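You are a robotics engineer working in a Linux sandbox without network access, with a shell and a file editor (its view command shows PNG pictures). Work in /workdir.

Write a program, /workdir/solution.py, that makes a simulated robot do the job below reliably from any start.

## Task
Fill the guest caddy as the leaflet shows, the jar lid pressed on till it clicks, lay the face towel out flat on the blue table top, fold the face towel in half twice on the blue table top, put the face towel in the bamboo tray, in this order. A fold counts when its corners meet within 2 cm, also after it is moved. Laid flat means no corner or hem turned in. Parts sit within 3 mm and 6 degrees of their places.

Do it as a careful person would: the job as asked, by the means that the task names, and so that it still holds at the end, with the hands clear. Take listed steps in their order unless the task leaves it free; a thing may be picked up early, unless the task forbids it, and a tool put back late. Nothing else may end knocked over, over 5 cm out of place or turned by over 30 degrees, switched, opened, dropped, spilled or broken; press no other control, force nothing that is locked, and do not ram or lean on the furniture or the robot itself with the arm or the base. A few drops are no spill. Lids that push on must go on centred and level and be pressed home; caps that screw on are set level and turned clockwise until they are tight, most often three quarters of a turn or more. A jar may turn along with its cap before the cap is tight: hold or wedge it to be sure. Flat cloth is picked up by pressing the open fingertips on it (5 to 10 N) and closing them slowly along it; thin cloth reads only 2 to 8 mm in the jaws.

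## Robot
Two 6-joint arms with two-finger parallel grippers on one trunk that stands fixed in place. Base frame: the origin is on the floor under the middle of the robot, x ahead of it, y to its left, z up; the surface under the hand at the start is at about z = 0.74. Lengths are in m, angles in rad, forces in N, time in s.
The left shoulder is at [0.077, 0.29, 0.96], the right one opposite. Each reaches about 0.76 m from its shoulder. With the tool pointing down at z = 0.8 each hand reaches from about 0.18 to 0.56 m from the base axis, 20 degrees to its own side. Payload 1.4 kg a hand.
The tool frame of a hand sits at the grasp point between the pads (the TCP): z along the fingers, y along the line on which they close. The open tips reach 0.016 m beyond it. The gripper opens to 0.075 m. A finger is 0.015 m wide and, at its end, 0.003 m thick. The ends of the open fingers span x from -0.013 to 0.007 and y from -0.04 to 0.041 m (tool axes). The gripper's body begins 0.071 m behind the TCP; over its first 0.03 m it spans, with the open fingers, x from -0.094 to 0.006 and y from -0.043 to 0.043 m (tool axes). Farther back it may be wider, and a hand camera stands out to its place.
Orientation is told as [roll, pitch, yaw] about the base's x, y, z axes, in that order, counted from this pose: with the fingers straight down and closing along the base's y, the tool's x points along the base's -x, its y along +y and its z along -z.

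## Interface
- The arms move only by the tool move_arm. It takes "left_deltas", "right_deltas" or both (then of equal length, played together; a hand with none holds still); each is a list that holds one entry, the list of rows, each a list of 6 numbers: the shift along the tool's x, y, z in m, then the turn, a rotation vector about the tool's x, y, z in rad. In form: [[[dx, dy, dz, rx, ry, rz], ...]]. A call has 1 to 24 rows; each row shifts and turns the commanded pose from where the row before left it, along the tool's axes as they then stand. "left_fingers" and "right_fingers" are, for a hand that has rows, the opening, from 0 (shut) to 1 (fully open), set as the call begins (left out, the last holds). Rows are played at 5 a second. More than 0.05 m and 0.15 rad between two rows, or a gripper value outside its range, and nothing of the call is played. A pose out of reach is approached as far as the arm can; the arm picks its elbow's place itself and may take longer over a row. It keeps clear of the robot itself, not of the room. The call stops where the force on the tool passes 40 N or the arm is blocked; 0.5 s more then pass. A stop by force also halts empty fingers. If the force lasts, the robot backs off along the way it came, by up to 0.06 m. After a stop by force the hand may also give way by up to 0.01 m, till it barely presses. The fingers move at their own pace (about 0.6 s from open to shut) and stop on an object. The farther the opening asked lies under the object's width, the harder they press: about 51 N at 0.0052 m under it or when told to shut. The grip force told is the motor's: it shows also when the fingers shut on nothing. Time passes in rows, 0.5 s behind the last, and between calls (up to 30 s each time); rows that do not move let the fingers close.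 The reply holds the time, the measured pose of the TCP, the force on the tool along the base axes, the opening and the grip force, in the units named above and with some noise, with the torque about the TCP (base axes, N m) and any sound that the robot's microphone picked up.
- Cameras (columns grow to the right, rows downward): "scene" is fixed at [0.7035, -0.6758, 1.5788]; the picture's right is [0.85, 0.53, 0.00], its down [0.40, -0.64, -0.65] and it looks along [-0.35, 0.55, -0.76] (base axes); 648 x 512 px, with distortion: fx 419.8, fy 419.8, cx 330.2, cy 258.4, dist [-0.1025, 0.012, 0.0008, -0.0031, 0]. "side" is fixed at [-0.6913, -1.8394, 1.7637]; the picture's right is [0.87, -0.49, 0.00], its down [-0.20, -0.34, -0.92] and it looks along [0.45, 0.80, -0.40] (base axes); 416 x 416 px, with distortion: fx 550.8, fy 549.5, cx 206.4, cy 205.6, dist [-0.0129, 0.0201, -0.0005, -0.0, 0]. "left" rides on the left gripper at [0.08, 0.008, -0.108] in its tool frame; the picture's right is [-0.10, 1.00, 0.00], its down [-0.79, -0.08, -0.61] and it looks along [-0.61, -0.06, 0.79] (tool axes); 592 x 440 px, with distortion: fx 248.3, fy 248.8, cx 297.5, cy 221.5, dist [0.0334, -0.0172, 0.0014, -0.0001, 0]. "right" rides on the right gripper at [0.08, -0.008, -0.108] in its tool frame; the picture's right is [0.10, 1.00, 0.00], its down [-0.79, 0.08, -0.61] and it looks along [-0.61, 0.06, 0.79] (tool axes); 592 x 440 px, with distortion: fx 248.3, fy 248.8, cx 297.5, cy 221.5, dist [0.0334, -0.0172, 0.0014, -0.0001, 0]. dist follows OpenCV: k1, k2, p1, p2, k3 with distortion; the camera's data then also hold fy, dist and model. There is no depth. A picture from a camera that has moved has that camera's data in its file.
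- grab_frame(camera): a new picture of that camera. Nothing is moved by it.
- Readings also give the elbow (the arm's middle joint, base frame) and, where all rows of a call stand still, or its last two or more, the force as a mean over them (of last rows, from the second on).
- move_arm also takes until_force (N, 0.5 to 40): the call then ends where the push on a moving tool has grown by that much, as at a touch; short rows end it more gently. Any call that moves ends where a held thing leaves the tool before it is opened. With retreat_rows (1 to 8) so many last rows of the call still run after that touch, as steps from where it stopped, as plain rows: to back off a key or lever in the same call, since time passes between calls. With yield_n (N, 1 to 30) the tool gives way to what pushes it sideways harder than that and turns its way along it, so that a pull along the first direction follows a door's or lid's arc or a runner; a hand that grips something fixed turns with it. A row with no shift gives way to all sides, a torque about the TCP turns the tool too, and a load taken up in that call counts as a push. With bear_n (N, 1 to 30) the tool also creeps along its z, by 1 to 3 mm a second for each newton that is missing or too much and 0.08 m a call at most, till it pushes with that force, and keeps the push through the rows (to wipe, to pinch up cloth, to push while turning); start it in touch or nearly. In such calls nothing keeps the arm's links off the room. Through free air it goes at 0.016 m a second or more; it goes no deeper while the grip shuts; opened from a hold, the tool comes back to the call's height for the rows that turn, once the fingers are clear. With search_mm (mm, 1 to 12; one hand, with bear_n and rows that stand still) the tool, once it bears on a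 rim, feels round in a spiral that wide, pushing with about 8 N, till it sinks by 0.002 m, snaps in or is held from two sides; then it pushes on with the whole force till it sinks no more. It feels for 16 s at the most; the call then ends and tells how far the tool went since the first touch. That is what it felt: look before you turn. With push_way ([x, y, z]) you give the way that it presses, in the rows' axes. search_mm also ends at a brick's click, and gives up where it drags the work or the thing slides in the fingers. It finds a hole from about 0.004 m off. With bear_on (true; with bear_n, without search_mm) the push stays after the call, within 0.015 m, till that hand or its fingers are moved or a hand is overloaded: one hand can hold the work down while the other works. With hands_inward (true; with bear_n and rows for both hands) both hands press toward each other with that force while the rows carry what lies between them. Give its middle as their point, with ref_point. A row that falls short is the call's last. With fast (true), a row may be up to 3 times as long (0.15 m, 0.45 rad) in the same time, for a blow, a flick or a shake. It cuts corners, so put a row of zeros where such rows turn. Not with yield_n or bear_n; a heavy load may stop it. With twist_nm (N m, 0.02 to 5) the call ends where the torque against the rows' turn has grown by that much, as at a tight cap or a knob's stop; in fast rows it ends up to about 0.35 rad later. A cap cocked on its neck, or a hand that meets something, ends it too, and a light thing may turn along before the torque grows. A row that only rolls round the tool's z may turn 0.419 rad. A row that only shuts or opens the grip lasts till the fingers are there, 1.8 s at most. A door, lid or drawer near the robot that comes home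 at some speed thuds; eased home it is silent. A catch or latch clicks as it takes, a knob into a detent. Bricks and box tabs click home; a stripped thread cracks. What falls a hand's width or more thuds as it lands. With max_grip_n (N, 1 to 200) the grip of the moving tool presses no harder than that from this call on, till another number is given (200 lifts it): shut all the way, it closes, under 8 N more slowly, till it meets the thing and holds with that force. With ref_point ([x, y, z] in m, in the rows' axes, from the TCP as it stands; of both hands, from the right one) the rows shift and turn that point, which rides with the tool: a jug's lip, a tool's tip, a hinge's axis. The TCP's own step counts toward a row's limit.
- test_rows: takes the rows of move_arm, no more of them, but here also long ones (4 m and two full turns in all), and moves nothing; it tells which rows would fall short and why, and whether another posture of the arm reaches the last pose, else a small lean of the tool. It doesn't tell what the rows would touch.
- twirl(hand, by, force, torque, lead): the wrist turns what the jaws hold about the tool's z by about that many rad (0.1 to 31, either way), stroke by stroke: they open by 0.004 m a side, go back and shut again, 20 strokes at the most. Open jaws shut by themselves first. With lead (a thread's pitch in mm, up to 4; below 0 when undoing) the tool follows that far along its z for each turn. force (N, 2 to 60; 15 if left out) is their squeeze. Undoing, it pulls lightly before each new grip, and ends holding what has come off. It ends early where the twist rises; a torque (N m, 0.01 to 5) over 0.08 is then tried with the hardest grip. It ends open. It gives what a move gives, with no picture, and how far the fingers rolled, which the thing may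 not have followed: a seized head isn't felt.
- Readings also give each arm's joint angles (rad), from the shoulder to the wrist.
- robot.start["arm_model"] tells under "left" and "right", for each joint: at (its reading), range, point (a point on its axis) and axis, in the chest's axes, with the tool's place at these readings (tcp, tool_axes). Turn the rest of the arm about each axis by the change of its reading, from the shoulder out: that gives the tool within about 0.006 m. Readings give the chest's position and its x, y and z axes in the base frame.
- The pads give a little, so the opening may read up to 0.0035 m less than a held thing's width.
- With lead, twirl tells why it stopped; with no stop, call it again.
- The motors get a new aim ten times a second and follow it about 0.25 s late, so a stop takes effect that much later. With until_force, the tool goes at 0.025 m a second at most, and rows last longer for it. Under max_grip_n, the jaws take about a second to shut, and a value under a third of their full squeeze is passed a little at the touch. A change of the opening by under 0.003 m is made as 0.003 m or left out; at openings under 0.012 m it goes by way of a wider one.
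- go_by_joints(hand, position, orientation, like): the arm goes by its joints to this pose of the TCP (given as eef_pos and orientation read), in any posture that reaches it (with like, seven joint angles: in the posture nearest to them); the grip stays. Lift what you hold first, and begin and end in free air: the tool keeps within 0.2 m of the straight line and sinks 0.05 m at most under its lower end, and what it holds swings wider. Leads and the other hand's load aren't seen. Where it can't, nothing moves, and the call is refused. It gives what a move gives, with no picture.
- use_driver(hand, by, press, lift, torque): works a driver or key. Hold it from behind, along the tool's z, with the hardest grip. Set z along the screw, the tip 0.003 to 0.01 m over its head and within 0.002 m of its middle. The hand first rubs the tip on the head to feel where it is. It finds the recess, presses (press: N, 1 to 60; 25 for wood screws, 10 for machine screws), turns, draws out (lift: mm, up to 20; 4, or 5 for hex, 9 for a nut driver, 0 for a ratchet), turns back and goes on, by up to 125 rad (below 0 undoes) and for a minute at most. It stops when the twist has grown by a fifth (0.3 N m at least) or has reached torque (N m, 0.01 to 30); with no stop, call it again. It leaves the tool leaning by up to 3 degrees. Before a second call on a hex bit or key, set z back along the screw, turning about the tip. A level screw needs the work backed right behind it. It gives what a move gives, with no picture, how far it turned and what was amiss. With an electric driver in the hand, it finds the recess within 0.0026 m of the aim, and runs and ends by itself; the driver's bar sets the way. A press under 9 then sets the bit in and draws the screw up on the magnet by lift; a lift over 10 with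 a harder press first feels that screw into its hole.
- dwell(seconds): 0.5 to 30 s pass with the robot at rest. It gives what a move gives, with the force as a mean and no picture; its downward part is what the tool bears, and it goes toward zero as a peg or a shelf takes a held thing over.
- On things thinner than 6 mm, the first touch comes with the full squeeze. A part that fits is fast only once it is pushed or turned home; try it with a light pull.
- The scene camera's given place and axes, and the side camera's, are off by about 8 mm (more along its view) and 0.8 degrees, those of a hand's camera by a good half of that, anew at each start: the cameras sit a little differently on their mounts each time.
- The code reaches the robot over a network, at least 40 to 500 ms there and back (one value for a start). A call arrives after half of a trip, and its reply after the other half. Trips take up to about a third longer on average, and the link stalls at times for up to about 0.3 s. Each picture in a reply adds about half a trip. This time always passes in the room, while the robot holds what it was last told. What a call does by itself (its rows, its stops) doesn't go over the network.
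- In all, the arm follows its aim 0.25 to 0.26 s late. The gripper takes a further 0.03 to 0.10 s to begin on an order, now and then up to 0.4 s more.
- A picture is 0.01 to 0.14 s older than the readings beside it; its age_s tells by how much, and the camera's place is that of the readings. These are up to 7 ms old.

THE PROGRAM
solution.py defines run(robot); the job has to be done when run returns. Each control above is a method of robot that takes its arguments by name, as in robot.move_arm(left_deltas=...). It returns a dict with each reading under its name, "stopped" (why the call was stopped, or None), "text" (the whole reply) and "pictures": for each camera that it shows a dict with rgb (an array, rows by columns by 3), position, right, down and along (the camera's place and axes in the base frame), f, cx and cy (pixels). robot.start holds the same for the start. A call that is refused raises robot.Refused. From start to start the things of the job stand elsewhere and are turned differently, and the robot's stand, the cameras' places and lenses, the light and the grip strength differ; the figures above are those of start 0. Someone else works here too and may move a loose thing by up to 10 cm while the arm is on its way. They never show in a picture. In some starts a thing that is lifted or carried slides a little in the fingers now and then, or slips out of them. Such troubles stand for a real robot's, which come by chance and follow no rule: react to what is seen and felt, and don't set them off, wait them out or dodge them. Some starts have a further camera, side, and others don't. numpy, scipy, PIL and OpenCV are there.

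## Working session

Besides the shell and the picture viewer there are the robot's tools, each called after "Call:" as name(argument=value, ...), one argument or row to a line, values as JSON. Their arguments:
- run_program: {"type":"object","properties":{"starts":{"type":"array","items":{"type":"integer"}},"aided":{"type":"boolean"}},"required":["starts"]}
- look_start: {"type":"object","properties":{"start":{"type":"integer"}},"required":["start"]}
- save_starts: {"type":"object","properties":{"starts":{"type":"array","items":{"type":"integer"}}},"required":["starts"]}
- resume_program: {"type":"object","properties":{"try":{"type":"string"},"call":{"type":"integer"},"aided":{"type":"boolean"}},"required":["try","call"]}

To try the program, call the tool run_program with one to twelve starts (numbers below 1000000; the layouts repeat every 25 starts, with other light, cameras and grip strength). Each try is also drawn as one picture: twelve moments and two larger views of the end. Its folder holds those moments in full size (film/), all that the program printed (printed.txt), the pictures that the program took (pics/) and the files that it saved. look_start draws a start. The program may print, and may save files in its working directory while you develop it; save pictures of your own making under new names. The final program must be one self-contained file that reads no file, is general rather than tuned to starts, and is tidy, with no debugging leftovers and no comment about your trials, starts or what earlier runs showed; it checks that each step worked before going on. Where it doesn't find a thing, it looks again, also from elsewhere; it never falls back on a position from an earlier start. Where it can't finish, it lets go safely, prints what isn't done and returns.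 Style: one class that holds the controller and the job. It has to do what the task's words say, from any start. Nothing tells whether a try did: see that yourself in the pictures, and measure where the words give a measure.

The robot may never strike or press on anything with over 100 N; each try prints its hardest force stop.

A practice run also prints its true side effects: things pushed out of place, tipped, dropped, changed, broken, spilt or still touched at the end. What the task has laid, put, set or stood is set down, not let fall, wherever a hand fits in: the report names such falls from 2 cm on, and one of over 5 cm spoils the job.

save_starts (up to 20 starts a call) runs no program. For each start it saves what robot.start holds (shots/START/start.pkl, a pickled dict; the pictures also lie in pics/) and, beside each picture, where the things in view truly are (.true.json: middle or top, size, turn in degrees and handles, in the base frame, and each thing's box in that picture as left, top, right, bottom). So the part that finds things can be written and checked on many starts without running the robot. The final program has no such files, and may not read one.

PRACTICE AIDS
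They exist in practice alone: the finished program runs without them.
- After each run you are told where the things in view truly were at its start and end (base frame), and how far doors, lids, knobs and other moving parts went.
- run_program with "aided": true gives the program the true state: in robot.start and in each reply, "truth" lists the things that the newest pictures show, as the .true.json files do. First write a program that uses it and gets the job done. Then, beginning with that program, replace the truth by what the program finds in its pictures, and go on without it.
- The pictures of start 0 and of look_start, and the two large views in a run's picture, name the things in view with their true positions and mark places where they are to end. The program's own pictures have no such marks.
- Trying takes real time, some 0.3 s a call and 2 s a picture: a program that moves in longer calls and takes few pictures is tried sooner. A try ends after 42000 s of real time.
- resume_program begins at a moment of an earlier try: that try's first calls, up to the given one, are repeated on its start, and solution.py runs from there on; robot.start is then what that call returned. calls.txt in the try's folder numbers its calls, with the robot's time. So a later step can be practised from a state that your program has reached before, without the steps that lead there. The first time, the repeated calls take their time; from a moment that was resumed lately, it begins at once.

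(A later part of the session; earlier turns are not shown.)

```bash
cd /workdir; sed -n 258,286p src/70_towel.py; cat src/35_cloth.py
```

```text
        return spot and Record(**vars(spot), outward=-0.018 * across)

    def pair(self, options):
        """The cheapest of each hand's options that keep the arms apart on their way; or None."""
        shares = np.linspace(0.0, 1.0, 4)
        for plan in sorted((dict(zip(options, choice)) for choice in product(*options.values())),
                           key=plan_cost):
            takes, puts = ([getattr(plan[hand], end) for hand in HANDS] for end in ("take", "put"))
            lines = swung([spot.tip for spot in takes], [spot.tip for spot in puts], shares)
            if all(self.apart({hand: tip_at(at(line[i], CLOTH), tool_axes(
                    *take.attitude + share * (put.attitude - take.attitude)))
                    for hand, line, take, put in zip(HANDS, lines, takes, puts)}, PINCH) > 0.02
                   for i, share in enumerate(shares)):
                return plan
        return None

    def plan_lay(self, hem, square):
        """How the hands take a hem and lay it along the near side of the square; or None.  With
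        its ends the other way round, the towel is turned over."""
        plans = []
        for over in (0, 1):
            options = {hand: [] for hand in HANDS}
            for hand, end, goal in zip(HANDS, np.roll(hem.ends, over), corners_of(square)):
                for twist, cost in TWISTS.items():
                    take = self.take_spot(hand, end, twist + over * np.pi / 2)
                    put = take and self.put_spot(hand, goal, twist)
                    if put:
                        cost *= max(1.0, end.turn / 1.6)
                        options[hand].append(Record(take=take, put=put,


# ---------------------------------------------------------------------------- cloth

TOWEL = 0.295           # length of a hem
CLOTH = TABLE + 0.004   # level of a single layer
LAYER = 0.006           # how much each layer adds where the cloth lies loosely
PINCH = 0.042           # opening of the fingers as they come down on cloth
INSET = 0.017           # how far inside a corner they come down
DEEP = 0.075            # the same where both are to stand on the top layer, and take that alone
BITE = 0.017            # how much cloth the inner finger draws in as they shut across an edge
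DRAG = 0.06             # how far the towel is dragged as it is laid, which unrolls its far hem
# The flat towel is laid a little askew.  Folded once, its upper half then ends farther right than
# the lower, and the second fold, in which it has the shorter way, brings the two level.
SLANT = 0.06
SQUEEZED = {1: 0.0018, 2: 0.0031, 4: 0.0073}   # least opening of jaws that hold so many layers
# Turns of a hand from the way that leads into a corner, each with its cost.  The fingers shut
# square to a hem, since on the slant the weave gives; best across the hem that is lifted.
TWISTS = {-0.8: 0.0, 2.35: 0.1, 0.8: 1.2, -2.35: 1.3}
# How far inside the middle of a side a hand may take it, and how far turned; the best first.
SIDE_HOLDS = sorted(product((0.025, 0.035, 0.045), np.linspace(-0.6, 0.6, 9)),
                    key=lambda hold: hold[0] + 0.05 * abs(hold[1]))
OFF_MIDDLE = {"left": 0.0, "right": 0.002}   # how far beyond that middle
# How the towel lies when flat, folded once, folded twice and stored: its sides, by how much they may
# be too short and too long, how far its outline may stray from them, how far its layers may end
# apart at the corners where they are free, and the level of its edges.
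Lie = namedtuple("Lie", "sides short long stray free level")
FLAT = Lie((TOWEL, TOWEL), 0.015, 0.03, 0.0095, {}, CLOTH)
HALF = Lie((TOWEL, 0.147), 0.013, 0.018, 0.014, {2: 0.016, 3: 0.016}, CLOTH + 0.003)
QUARTER = Lie((0.15, 0.15), 0.02, 0.025, 0.016, {2: 0.019}, CLOTH + 0.008)
STORED = Lie((0.15, 0.15), 0.025, 0.03, 0.018, {1: 0.019}, CLOTH + 0.012)
PLAN = np.moveaxis(np.mgrid[0.08:0.9:0.001, -0.7:0.5:0.001], 0, -1)


def plan_map(views, images, z):
    """The views' images laid on the level z and blended, and where any view shows that level."""
    coarse = np.dstack([PLAN[2::5, 2::5], np.full_like(PLAN[2::5, 2::5, 0], z)])
    total, weight = np.zeros((2,) + PLAN.shape[:2], np.float32)
    for view, image in zip(views, images):
        pixels, far = (cv2.resize(values.astype(np.float32), PLAN.shape[1::-1])
                       for values in (project(view, coarse), norm(coarse - view.place)))
        shown = 1 - cv2.dilate(view.own, np.ones((7, 7), np.uint8)).astype(np.float32)
        shown[:2] = shown[-2:] = shown[:, :2] = shown[:, -2:] = 0.0
        trust = sample(shown, pixels) / far ** 8
        total += trust * sample(image.astype(np.float32), pixels)
        weight += trust
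    return total / np.maximum(weight, 1e-6), weight > 0


def straight_edge(before, after):
    """The ends of the longest straight line at which one map gives way to the other along x."""
    change = cv2.blur(np.roll(before, 5, 0) * np.roll(after, -5, 0), (3, 5))[:, ::4]
    points = PLAN[:, ::4][(change > 0.4) & (change == maximum_filter1d(change, 15, 0))]
    best = points[:0]
    for yaw in np.arange(-0.6, 0.6, 0.01):
        across = points @ yawed(yaw)[:2, 0]
        counts, limits = np.histogram(across, np.arange(-0.3, 1.2, 0.004))
        mine = points[np.abs(across - limits[np.argmax(counts[1:] + counts[:-1]) + 1]) < 0.005]
        best = max(best, mine, key=len)
    if len(best) < 25:
        return None
    middle, way = line_through(best[np.argsort(best[:, 1])])
    return middle + np.percentile((best - middle) @ way, [2, 98])[:, None] * way


def cloth_outline(views, z=CLOTH):
    """The towel's outline on the table, anticlockwise and a point a millimetre, or None.

    It holds what all views agree on, which leaves out cloth that only stands in the line of
    sight.  seen tells for each point whether the views show what lies beyond it.
    """
    share, known = np.ones(PLAN.shape[:2], np.float32), np.zeros(PLAN.shape[:2], bool)
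    for view in views:
        near = cv2.dilate(colour_mask(view, ["towel"]), np.ones((5, 5), np.uint8)) > 0.5
        yellow, shown = plan_map([view], [np.clip(-view.blue - view.red, 0, 1) * near], z)
        share, known = np.where(shown, np.minimum(share, yellow), share), known | shown
    mask = cv2.GaussianBlur(share * known, (0, 0), 1.0) > 0.5
    mask = cv2.morphologyEx(mask.astype(np.uint8), cv2.MORPH_OPEN, np.ones((3, 3), np.uint8))
    contours = cv2.findContours(mask, cv2.RETR_EXTERNAL, cv2.CHAIN_APPROX_NONE)[0]
    contour = max(contours, key=cv2.contourArea, default=None)
    if contour is None or cv2.contourArea(contour) < 1500:
        return None
    points = PLAN[0, 0] + 0.001 * gaussian_filter1d(contour[:, 0, ::-1].astype(float), 1.5, axis=0,
                                                    mode="wrap")
    area = cv2.contourArea(points.astype(np.float32), oriented=True)
    points = resampled(points if area > 0 else points[::-1], 0.001)[0]
    known = cv2.erode(known.astype(np.uint8), np.ones((9, 9), np.uint8))
    i, j = np.round((points - PLAN[0, 0]) / 0.001).astype(int).T
    return Record(points=points, seen=known[i, j] > 0, area=abs(area), middle=points.mean(0))


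def line_through(points):
    """A point on the line that fits the points best, and its way from the first to the last."""
    middle = points.mean(0)
    way = np.linalg.svd(points - middle, full_matrices=False)[2][0]
    return middle, way * np.sign(way @ (points[-1] - points[0]))


def crossing(line, other):
    (p, way), (q, other_way) = line, other
    normal = turned_left(other_way)
    return p + way * ((q - p) @ normal) / (way @ normal)


def bends(cloth, arm=18):
    """How far the outline turns to the left at each point, judged over arm millimetres."""
    ahead = np.roll(cloth.points, -arm, 0) - cloth.points
    behind = cloth.points - np.roll(cloth.points, arm, 0)
    return np.arctan2((turned_left(behind) * ahead).sum(1), (behind * ahead).sum(1))


def cloth_corners(cloth):
    """The outline's sharp corners in their order, each with the way that leads into the cloth
    and a doubt that it is a true corner which lies flat and alone."""
    turn, wide, corners = bends(cloth), bends(cloth, 45), []
    for i in np.flatnonzero((turn > 0.7) & (turn == maximum_filter1d(turn, 31, mode="wrap"))):
        around = np.arange(i - 30, i + 31) % len(turn)
        if cloth.seen[around[18:-18]].all():
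            points = cloth.points[around]
            inward = unit(unit(points[0] - points[30]) + unit(points[-1] - points[30]))
            doubt = 2 * max(0.0, 1.2 - turn[i], turn[i] - 2.0) + 2 * max(0.0, 1.3 - wide[i])
            corners.append(Record(index=i, xy=points[30], inward=inward, doubt=doubt, turn=turn[i]))
    return corners


def hems(cloth):
    """Pairs of corners that may be the ends of a hem, in the outline's order, each with a doubt."""
    corners, turn, found = cloth_corners(cloth), bends(cloth), []
    for a, b in permutations(corners, 2):
        between = np.arange(a.index, a.index + (b.index - a.index) % len(turn)) % len(turn)
        extra = 0.001 * len(between) - TOWEL
        if abs(extra) < 0.07:
            doubt = (0.8 * (a.doubt + b.doubt) + max(40 * extra, -20 * extra - 0.2, 0.0)
                     + 1.5 * max(0.0, turn[between[20:-20]].max() - 0.3))
            found.append(Record(ends=(a, b), middle=(a.xy + b.xy) / 2, doubt=doubt))
    return found


def near_corner(view, corner):
    """A sharp corner of a single layer, as a near view shows it."""
    cloth = cloth_outline([view])
    if cloth is not None:
        misfit, xy = min(((norm(c.xy - corner.xy) + 0.015 * (c.doubt + norm(c.inward - corner.inward)),
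                           tuple(c.xy)) for c in cloth_corners(cloth)), default=(np.inf, None))
        if misfit < 0.055:
            return np.array(xy)
        if norm(cloth.points - corner.xy).min() < 0.012:
            return corner.xy
    raise Trouble("the towel is not where it was seen")


def square_corner(view, corner, z=CLOTH):
    """Where the outermost edges of all layers would meet at a corner, as a near view shows it."""
    cloth, xy = cloth_outline([view], z), corner.xy
    sides = unit(corner.inward + np.outer([1.0, -1.0], turned_left(corner.inward)))
    for window in (0.08, 0.06, 0.05):
        local = np.empty((0, 2)) if cloth is None else (cloth.points[cloth.seen] - xy) @ sides.T
        local = local[(np.abs(local) < window).all(1)]
        if len(local) < 50:
            raise Trouble("the towel is not where it was seen")
        xy = xy + np.percentile(local, 8, axis=0) @ sides
    return xy


def quadrangle(cloth):
    """The four straight sides that fit the outline: their corners in order, and for each corner
    how far the cloth stays away from it; misfit is how far the outline strays from the sides."""
    points = cloth.points
    corners = cv2.boxPoints(cv2.minAreaRect((points * 1000).astype(np.float32))) / 1000.0
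    corners = corners[np.argsort([heading(corner - cloth.middle) for corner in corners])]
    for _ in range(3):
        ways = np.roll(corners, -1, 0) - corners
        along = ((points[:, None] - corners) * ways).sum(-1) / norm(ways) ** 2
        off = np.abs(((points[:, None] - corners) * turned_left(unit(ways))).sum(-1))
        sides = []
        for i in range(4):
            mine = (off.argmin(1) == i) & (np.abs(along[:, i] - 0.5) < 0.42) & cloth.seen
            if mine.sum() < 30:
                return None
            sides.append(line_through(points[mine]))
        corners = np.array([crossing(sides[i - 1], sides[i]) for i in range(4)])
    corners = np.roll(corners, -np.argmin(corners @ [1.0, -1.0]), 0)
    return Record(corners=corners, sides=norm(np.roll(corners, -1, 0) - corners),
                  missing=norm(points[:, None] - corners).min(0),
                  misfit=off.min(1)[cloth.seen].max())


def corners_of(points):
    """The corners of a rectangle, each with the way that halves its angle."""
    inward = unit(unit(np.roll(points, 1, 0) - points) + unit(np.roll(points, -1, 0) - points))
    return [Record(xy=xy, inward=way, turn=np.pi / 2) for xy, way in zip(points, inward)]


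def leftwards(corners):
    """The way from the right side of a towel to its left."""
    return unit(corners[0] - corners[1] + corners[3] - corners[2])


def raggedness(cloth, corners, i):
    """How far the layers seem to end apart at a corner, by what is missing of that corner and by
    the steps in its outline."""
    sides = unit(corners[[i - 1, (i + 1) % 4]] - corners[i])
    local = (cloth.points - corners[i]) @ np.linalg.inv(sides)
    local = local[(np.abs(local) < 0.045).all(1)]
    hull = cv2.convexHull(local.astype(np.float32))
    step = max(cv2.pointPolygonTest(hull, point, True) for point in local.tolist())
    return (local - local.min(0)).sum(1).min() + 2 * step


def neat_corners(cloth, lie, slack=0.0):
    """The corners, from near left by way of near right, of a towel that lies neatly so; else None."""
    shape = quadrangle(cloth)
    if (shape is None or cloth.seen.mean() < 0.9 or shape.misfit > lie.stray + slack
            or shape.missing.max() > 1.2 * lie.stray + slack):
        return None
    extra = shape.sides - np.tile(lie.sides, 2)
    if (extra.min() < -lie.short - slack or extra.max() > lie.long + slack
            or any(raggedness(cloth, shape.corners, i) > most + slack for i, most in lie.free.items())):
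        return None
    return shape.corners


def swung(first, last, shares):
    """The two ends of a hem on their way from one place to another, at shares of that way."""
    (a, b), (c, d), shares = np.array(first)[:, :2], np.array(last)[:, :2], np.array(shares)
    angles = heading(b - a) + shares * wrap(heading(d - c) - heading(b - a))
    lengths = norm(b - a) + shares * (norm(d - c) - norm(b - a))
    half = (lengths / 2 * np.array([np.cos(angles), np.sin(angles)])).T
    middles = (a + b + np.outer(shares, c + d - a - b)) / 2
    return middles - half, middles + half
```

```bash
cd /workdir; cat dev/x25.py; cat dev/lk.py; cat dev/xw.py; cat dev/smoke.py | head -60; cat src/90_job.py
```

```text
# whole jobs and towel cycles with randomised slants and scoops
T_END = 1350
RNG = [None]
def pick(*v): return v[RNG[0].integers(len(v))]
_see2 = GuestCaddyJob.see_towel
def see_towel(J, *a):
    if _T[0] > T_END + 130 * (STEP[0] in ('f1', 'f2', 'tray')): raise SystemError('limit')
    return _see2(J, *a)
GuestCaddyJob.see_towel = see_towel
def new_slant():
    global SLANT
    SLANT, OFF_MIDDLE['right'] = pick((0.055, 0.002), (0.11, 0.002), (0.055, 0.002), (0.11, 0.002), (0.0, 0.0105)); log('VARIANT slant', SLANT, OFF_MIDDLE['right'])
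_f1, _lf, _scoop, _pit = GuestCaddyJob.fold_once, GuestCaddyJob.lift_folded, GuestCaddyJob.scoop, GuestCaddyJob.put_in_tray
def fold_once(J, *a):
    r = _f1(J, *a); new_slant(); return r
def lift_folded(J, *a):
    k = pick((0.052, 0.45, 0.026), (0.054, 0.43, 0.034)); log('VARIANT lift', k)
    return _lf(J, *a, *k)
def scoop(J, spot, inward, *a):
    r = _scoop(J, spot, inward, *a); log('BITE', im([r @ inward, r @ turned_left(inward)]), 'pitch', spot.attitude[1], 'corner', im(spot.corners[0].xy)); return r
def put_in_tray(J, *a):
    r = _pit(J, *a)
    with suppress(Trouble):
        J.travel({'right': J.aloft('right', [at(r[1] + [0.02, 0.02], CLOTH + 0.07)], [np.array([J.bearing('right', r[1]), 0.0, 0.0])])[0]}, OPENING); J.look('right'); log('TRAYVIEW'); rel(J, 'view.end')
    return r
GuestCaddyJob.fold_once, GuestCaddyJob.lift_folded, GuestCaddyJob.scoop, GuestCaddyJob.put_in_tray = fold_once, lift_folded, scoop, put_in_tray
def main(robot):
    n = start_number(robot); LIMIT[0] = 100; RNG[0] = np.random.default_rng(n); new_slant()
    if n % 25 in (1, 6, 15):
        J = towel_job(robot)
    else:
        J = GuestCaddyJob(robot); J.look_around()
        for name in SEATS: J.seat_part(name)
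        log('PARTS', [n + in_seat(J, n)[1:] for n in SEATS])
    while True:
        J.do_towel(); rel(J, 'END')
        if _T[0] > T_END - 250: break
        with suppress(Trouble):
            cloth = J.see_towel(J.things['tray'].p[:2] + ring(0.1, 0.1, 0.0, 0.0, 4)[:, :2], STORED.level)
            J.shake_out(cloth, J.towel_place(), cloth.middle + [0.1, 0.1], DEEP)
    J.park(*HANDS)
run = tapped(main)
from lib import *
import re,ast
LOOKS=[e for f in sorted(glob.glob('/workdir/dev/looks_*.pkl')) for e in pickle.load(open(f,'rb')) if e['truth']]
def kind(steps):
    if not steps: return 'first'
    t=' '.join(steps)
    k='lay' if '] LAY' in t else 'tugH' if re.search(r'STEP tug \(0.3',t) else 'tugL' if 'STEP tug' in t else (re.findall(r'STEP (\w+)',t) or ['first'])[0]
    return k+'!'*('TROUBLE' in t)
def ends(steps,tag):
    for l in steps or []:
        m=re.match(r'\[(\d+) \d+\] (\S+) (\[\[.*?\]\]) open (\S+) .*wide (\d+) \[(.*?)\] (.*)',l)
        if m and m[2].endswith(tag) and m[2][:4]!='down': return np.array(ast.literal_eval(m[3]))/1e3,float(m[4]),np.array(ast.literal_eval(m[7])).reshape(-1,3)/1e3
for e in LOOKS:
    e['cl']=Record(**e['cloth']); e['kind']=kind(e['before']); e['next']=kind(e['after']) if e['after'] else None; e['c']=np.array(e['truth']['own_corners']); e['open']=e['truth']['lies_open']
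def label(e,xy,r=.028):
    d=norm(e['c'][:,:2]-xy); return int(d.argmin()) if d.min()<r and np.sort(d)[1]>d.min()+.015 else -1
def show(es,cols=6,Z=.6,note=lambda e:''):
    ims=[]
    for e in es:
        o=cv2.imdecode(e['pic'],1); cl=e['cl']; px=lambda p:tuple(((cl.middle+.22-np.array(p)[:2])*1000)[::-1].astype(int).tolist())
        for c in cloth_corners(cl): cv2.line(o,px(c.xy),px(c.xy+.025*c.inward),(255,0,0),2)
        for i,c in enumerate(e['c']): cv2.circle(o,px(c),4,(0,0,255),-1)
        for k,h in enumerate(sorted(hems(cl),key=lambda h:h.doubt)[:2]): cv2.putText(o,'%.1f'%h.doubt,px((h.ends[0].xy+h.ends[1].xy)/2),0,.7,(0,0,0),2)
        l=next((l for l in e['after'] or [] if '] LAY' in l),None)
        if l:
            for h,(t,a,b) in ast.literal_eval(l.split('LAY',1)[1].strip()).items():
                t=np.array(t)/1e3; y=.021*yawed(a[0])[:2,1]; cv2.line(o,px(t-y),px(t+y),(0,140,0) if h=='left' else (200,0,200),3)
        q=ends(e['after'],'.end'); o=cv2.resize(o,None,fx=Z,fy=Z)
        ims.append(cv2.putText(o,'%s:%d %.2f>%s %s %s'%(e['run'][2:3]+'_'+e['run'][9:],e['call'],e['open'],e['next'],q and q[1],note(e)),(2,14),0,.42,(0,0,200),1))
    while len(ims)%cols: ims.append(ims[0]*0)
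    cv2.imwrite('/workdir/view/a.png',np.vstack([np.hstack(ims[i:i+cols]) for i in range(0,len(ims),cols)]))
ARMS={}
def job(e):
    J=GuestCaddyJob.__new__(GuestCaddyJob); vars(J).update(pickle.loads(e['state']))
    if not ARMS: ARMS.update(GuestCaddyJob(Fake(pickle.load(open('/workdir/shots/0/start.pkl','rb')))).arms)
    J.arms=ARMS; vars(J).setdefault('tried',[]); vars(J).setdefault('sag',dict.fromkeys(HANDS,np.zeros(6))); vars(J).setdefault('lag',dict.fromkeys(HANDS,LAG)); return J
def good_hems(e): return [h for h in hems(e['cl']) if min(l:=[label(e,c.xy) for c in h.ends])>=0 and (l[0]-l[1])%2]

import os, re, functools, zlib
def im(v): return (np.asarray(v) * 1000).round().astype(int).tolist()
def jaws(J): return mm([J.reading[h + '_opening'] for h in HANDS])
def tw(J):
    J.robot.grab_frame(camera='scene'); t = J.robot.thing('face towel')
    return None if t is None else np.array(t['own_corners'])
def rel(J, tag):
    c = tw(J)
    if c is None: return log(tag, 'no truth')
    d = norm(c[:, None, :2] - c[:, :2])
    log(tag, im(c), 'open', J.robot.thing('face towel')['lies_open'], 'near', im(np.sort(d, 1)[:, 1]), 'wide', im(d.max()), jaws(J), [im(J.tip(h)) for h in HANDS if J.tip(h)[2] < .795])
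    return c
STEP = ['', 0]
def stage(name, tag):
    f = getattr(GuestCaddyJob, name)
    def g(J, *a, **k):
        STEP[:] = tag, 0
        if tag == 'lay': log('LAY', {h: (im(o.take.tip[:2]), o.take.attitude.round(2).tolist(), o.put.attitude[:2].round(2).tolist()) for h, o in a[0].items()})
        else: log('STEP', tag, a[2:] if tag == 'tug' else '')
        try: return f(J, *a, **k)
        except Trouble as e: log('TROUBLE', tag, e); raise
        finally: rel(J, tag + '.end')
    setattr(GuestCaddyJob, name, g)
for n, t in dict(lay='lay', tug='tug', fold_once='f1', fold_again='f2', put_in_tray='tray', put_cloth_down='down').items(): stage(n, t)
def after(name, tags):
    f = getattr(GuestCaddyJob, name)
    def g(J, *a, **k):
        r = f(J, *a, **k); STEP[1] += 1
        if STEP[0] in tags and inspect.stack()[1].function != 'let_slip': rel(J, '%s.%s%d' % (STEP[0], name[0], STEP[1]))
        return r
    setattr(GuestCaddyJob, name, g)
after('pinch', ('lay', 'f1', 'tug')); after('scoop', ('f2', 'even', 'tray')); after('carry', ('f2', 'even', 'tray'))
def _seen(J, cl, *a):
    q = quadrangle(cl); rel(J, 'look')
    return f"neat {[n for n, lie in enumerate((FLAT, HALF, QUARTER, STORED)) if neat_corners(cl, lie) is not None]} seen {cl.seen.mean():.2f} area {cl.area:.4f} " + (f"{im(q.corners)} sides {im(q.sides)} missing {im(q.missing)} misfit {im(q.misfit)} rag {[im(raggedness(cl, q.corners, i)) for i in (1, 2, 3)] if q.missing.max() < .03 else ''}" if q else '') + f" hems {[round(float(h.doubt), 1) for h in sorted(hems(cl), key=lambda h: h.doubt)[:3]]}"
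spy('see_towel', _seen)
def _logged(f):
    def g(v, c, *a, **k):
        r = f(v, c, *a, **k); log('near', v.hand, im(r), im(r - c.xy)); return r
    return g
near_corner = _logged(near_corner); square_corner = _logged(square_corner)
LIMIT = [14]
_see = GuestCaddyJob.see_towel
def see_towel(J, *a):
    LIMIT[0] -= 1
    if LIMIT[0] < 0: raise SystemError('limit')
    return _see(J, *a)
GuestCaddyJob.see_towel = see_towel
def start_number(robot):
    m = re.search(r'start(\d+)', os.getcwd()); log('cwd', os.getcwd())
    return int(m.group(1)) if m else zlib.crc32(repr(robot.start['left_joint angles']).encode() + repr(robot.start['right_eef_pos']).encode())
def vary(name, **k):
    log('VARIANT', name, k); setattr(GuestCaddyJob, name, functools.partialmethod(getattr(GuestCaddyJob, name), **k))
def towel_job(robot):
    J = GuestCaddyJob(robot)
    J.find(['caddy', 'tray'], HANDS)
    for n in SEATS:
        t = true_of(J, n)
        if t: J.things[n] = Record(p=t[0], axes=yawed(t[1]))
    return J
import sys,os,pickle,cv2,numpy as np
D=pickle.load(open('/workdir/runs/%s/log.pkl'%(sys.argv[1] if len(sys.argv)>1 else '015_start1'),'rb'))
os.makedirs('/tmp/smoke_start1',exist_ok=True); os.chdir('/tmp/smoke_start1')
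for n,kw,rr in D['calls']:
    for p in (rr.get('pictures') or {}).values(): p['rgb']=cv2.imdecode(p['rgb'],1)
class R:
    Refused=RuntimeError; start=D['start']; i=0; n=0
    def __getattr__(s,name):
        def call(**kw):
            s.n+=1
            if s.n>int(sys.argv[2] if len(sys.argv)>2 else 45): raise SystemError('smoke done')
            j=next(j for j in range(s.i,len(D['calls'])) if D['calls'][j][0]==name and D['calls'][j][1].get('camera')==kw.get('camera'))
            if kw.get('camera')!='scene': s.i=j+1
            return D['calls'][j][2]
        return call
g={}; exec(compile(open('/workdir/solution.py').read(),'solution.py','exec'),g); g['run'](R())
print(os.popen('cut -c1-170 log.txt | grep -v "^  " | tail -12').read())

    # ------------------------------------------------------------------------ the job

    def look_around(self):
        with suppress(Trouble):
            self.find([*LANDMARK, *SEATS], HANDS)
        if any(name not in self.things for name in LANDMARK):
            raise Trouble("cannot find the caddy and the tray")
        self.park("right")

    def do_job(self):
        steps = [("find the things", self.look_around)]
        steps += [(f"put the {name} in its place", partial(self.seat_part, name)) for name in SEATS]
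        steps += [("fold the towel and put it in the tray", self.do_towel)]
        try:
            while steps:
                steps[0][1]()
                del steps[0]
        except (Trouble, self.robot.Refused) as trouble:
            print(f"Giving up: {trouble}.  Not done:", "; ".join(words for words, _ in steps))
        else:
            print("The job is done.")
        with suppress(Trouble, self.robot.Refused):
            if self.held:
                self.free_hand()
            self.park(*HANDS)


def run(robot):
    GuestCaddyJob(robot).do_job()
```

```bash
cd /workdir; dev/build.sh; cat dev/build.sh; cd dev; cat > e1.py <<'E'
from lk import *
import time, collections
class Stop(Exception): pass
out=collections.Counter()
def lay(J,plan,sq): out['lay']+=1; J.what='lay'
def pinch(J,spots,*a): J.spots=spots
def carry(J,lines,att,*a,**k): J.lines=lines
def pcd(J,sq,ends=HANDS): J.what='tug %s %s h%.2f'%(list(J.spots),ends,list(J.lines.values())[0][-1][2]-TABLE); out['tug%.2f'%(list(J.lines.values())[0][-1][2]-TABLE)]+=1
def tip(J,h): return J.spots[h].tip
GuestCaddyJob.lay,GuestCaddyJob.pinch,GuestCaddyJob.carry,GuestCaddyJob.put_cloth_down,GuestCaddyJob.tip=lay,pinch,carry,pcd,tip
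GuestCaddyJob.park=lambda J,*a:None
es=[e for e in LOOKS if e['run'].startswith('055') and e['next'] and e['next'][:3] in('lay','tug')]
print(len(es))
for e in es[::3]:
    J=job(e); t=time.time()
    try:
        sq=J.towel_place(); J.spread_out(e['cl'],sq)
        J2=job(e); J2.shake_out(e['cl'],sq,e['cl'].middle+[-.1,.1],DEEP)
    except Trouble as x: J.what='TROUBLE %s'%x
    print(e['run'][9:],e['call'],e['kind'],e['open'],len(good_hems(e)),'was',e['next'],'->',J.what,'%.1fs'%(time.time()-t))
print(out)
E
python e1.py
```

```text
2464 solution.py
#!/bin/bash
# usage: build.sh [experiment files...]; with none: the clean solution
cd /workdir
if [ $# -eq 0 ]; then cat src/*.py > solution.py; else cat src/*.py dev/harness.py "$@" > solution.py; fi
python -m py_compile solution.py && wc -l solution.py
151
153 144 first 0.35 1 was tugH -> lay 8.6s
153 274 f2 0.26 0 was tugH -> tug ['right'] ('left', 'right') h0.36 13.1s
153 357 lay 0.66 1 was lay -> lay 11.4s
153 447 lay 0.7 1 was lay -> lay 9.9s
153 523 tugH 0.39 0 was lay -> lay 8.4s
155 261 tugL! 0.37 1 was lay -> lay 3.5s
155 389 tugH 0.34 0 was lay -> lay 2.6s
155 495 tugH 0.38 0 was lay -> lay 2.7s
167 176 tugH 0.45 0 was tugH -> tug ['right'] ('left', 'right') h0.36 8.4s
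167 249 lay 0.42 1 was lay -> lay 7.8s
167 328 tugH 0.44 1 was lay -> lay 7.8s
167 414 lay 0.52 1 was tugH -> lay 10.9s
167 484 lay 0.48 2 was tugH -> lay 7.7s
169 231 tugH 0.47 1 was lay -> lay 6.8s
169 355 f2 0.28 0 was tugH -> tug ['right'] ('right', 'left') h0.05 18.3s
169 472 f1 0.51 0 was tugH -> lay 6.8s
170 166 tugL 0.43 1 was lay -> lay 3.1s
170 308 tugH 0.56 0 was tugH -> tug ['right'] ('left', 'right') h0.36 3.3s
170 381 lay 0.66 2 was tugH -> lay 4.8s
170 501 f2 0.27 0 was tugH -> lay 5.0s
172 213 tugL 0.5 2 was lay -> lay 3.8s
172 390 tugH 0.55 0 was lay -> lay 3.5s
172 469 lay 0.58 1 was lay -> lay 4.8s
240 63 lay 1.0 4 was lay -> lay 7.0s
240 196 tugL 0.29 0 was tugL -> tug ['left'] ('left', 'right') h0.05 6.8s
240 286 lay 0.7 2 was lay -> lay 5.4s
240 362 tugL 0.59 1 was lay -> lay 3.1s
240 445 tugL 0.58 2 was lay -> lay 3.1s
251 21 first 0.31 2 was lay -> lay 3.1s
251 147 tugH 0.47 0 was tugH -> tug ['left'] ('left', 'right') h0.36 1.8s
251 228 tugH 0.34 1 was lay -> lay 3.2s
251 304 lay 0.29 2 was lay -> lay 6.8s
251 495 lay 0.94 2 was tugH -> lay 5.3s
256 42 tugL 0.47 3 was lay -> lay 7.3s
256 146 tugH 0.37 1 was tugH -> lay 8.5s
256 221 lay! 0.34 0 was lay! -> lay 9.8s
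256 269 lay! 0.34 0 was tugH -> lay 8.1s
256 346 lay 0.99 4 was lay -> lay 8.7s
265 48 lay 0.95 4 was lay -> lay 10.1s
265 149 f1! 0.94 4 was lay -> lay 3.0s
265 274 lay! 0.55 3 was lay! -> lay 2.8s
265 364 lay 0.83 2 was lay -> lay 6.3s
265 446 lay! 0.92 2 was lay -> lay 6.8s
276 21 first 0.31 3 was lay -> lay 3.4s
276 101 tugL 0.62 2 was lay -> lay 4.4s
276 255 tugH 0.45 0 was lay -> lay 3.2s
276 440 tugH 0.31 0 was tugH! -> lay 3.4s
281 44 tugL 0.49 5 was lay -> lay 11.0s
281 303 tray! 0.27 0 was tugH -> tug ['right'] ('left', 'right') h0.36 11.9s
281 381 lay 0.57 1 was lay -> lay 5.9s
281 483 lay 0.84 3 was lay -> lay 5.6s
Counter({'tug0.36': 56, 'lay': 44, 'tug0.05': 2})
```

```bash
cd /workdir; dev/build.sh dev/spy.py dev/xw.py dev/x25.py; python dev/smoke.py 053_start126 40
```

```text
2673 solution.py
                                  ^^^^^^^^^^^^^^^^^^^^^^^^^^^^^^^
SystemError: smoke done

[27 48] settle tries 2 err [11.4, -8.1, -21.3] from [-0.5, 1.8, -2.0] 
[29 56] settle tries 2 err [115.1, 22.7, 278.2] from [0.7, -0.5, -25.8] 
[33 66] grip [(0.0295, 0.0), (0.0302, 0.1)]
[36 75] grip [(0.075, 0.1), (0.0749, 0.0)]
[40 87] Traceback (most recent call last):
SystemError: smoke done

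During handling of the above exception, another exception occurred:

Traceback (most recent call last):
SystemError: smoke done
```

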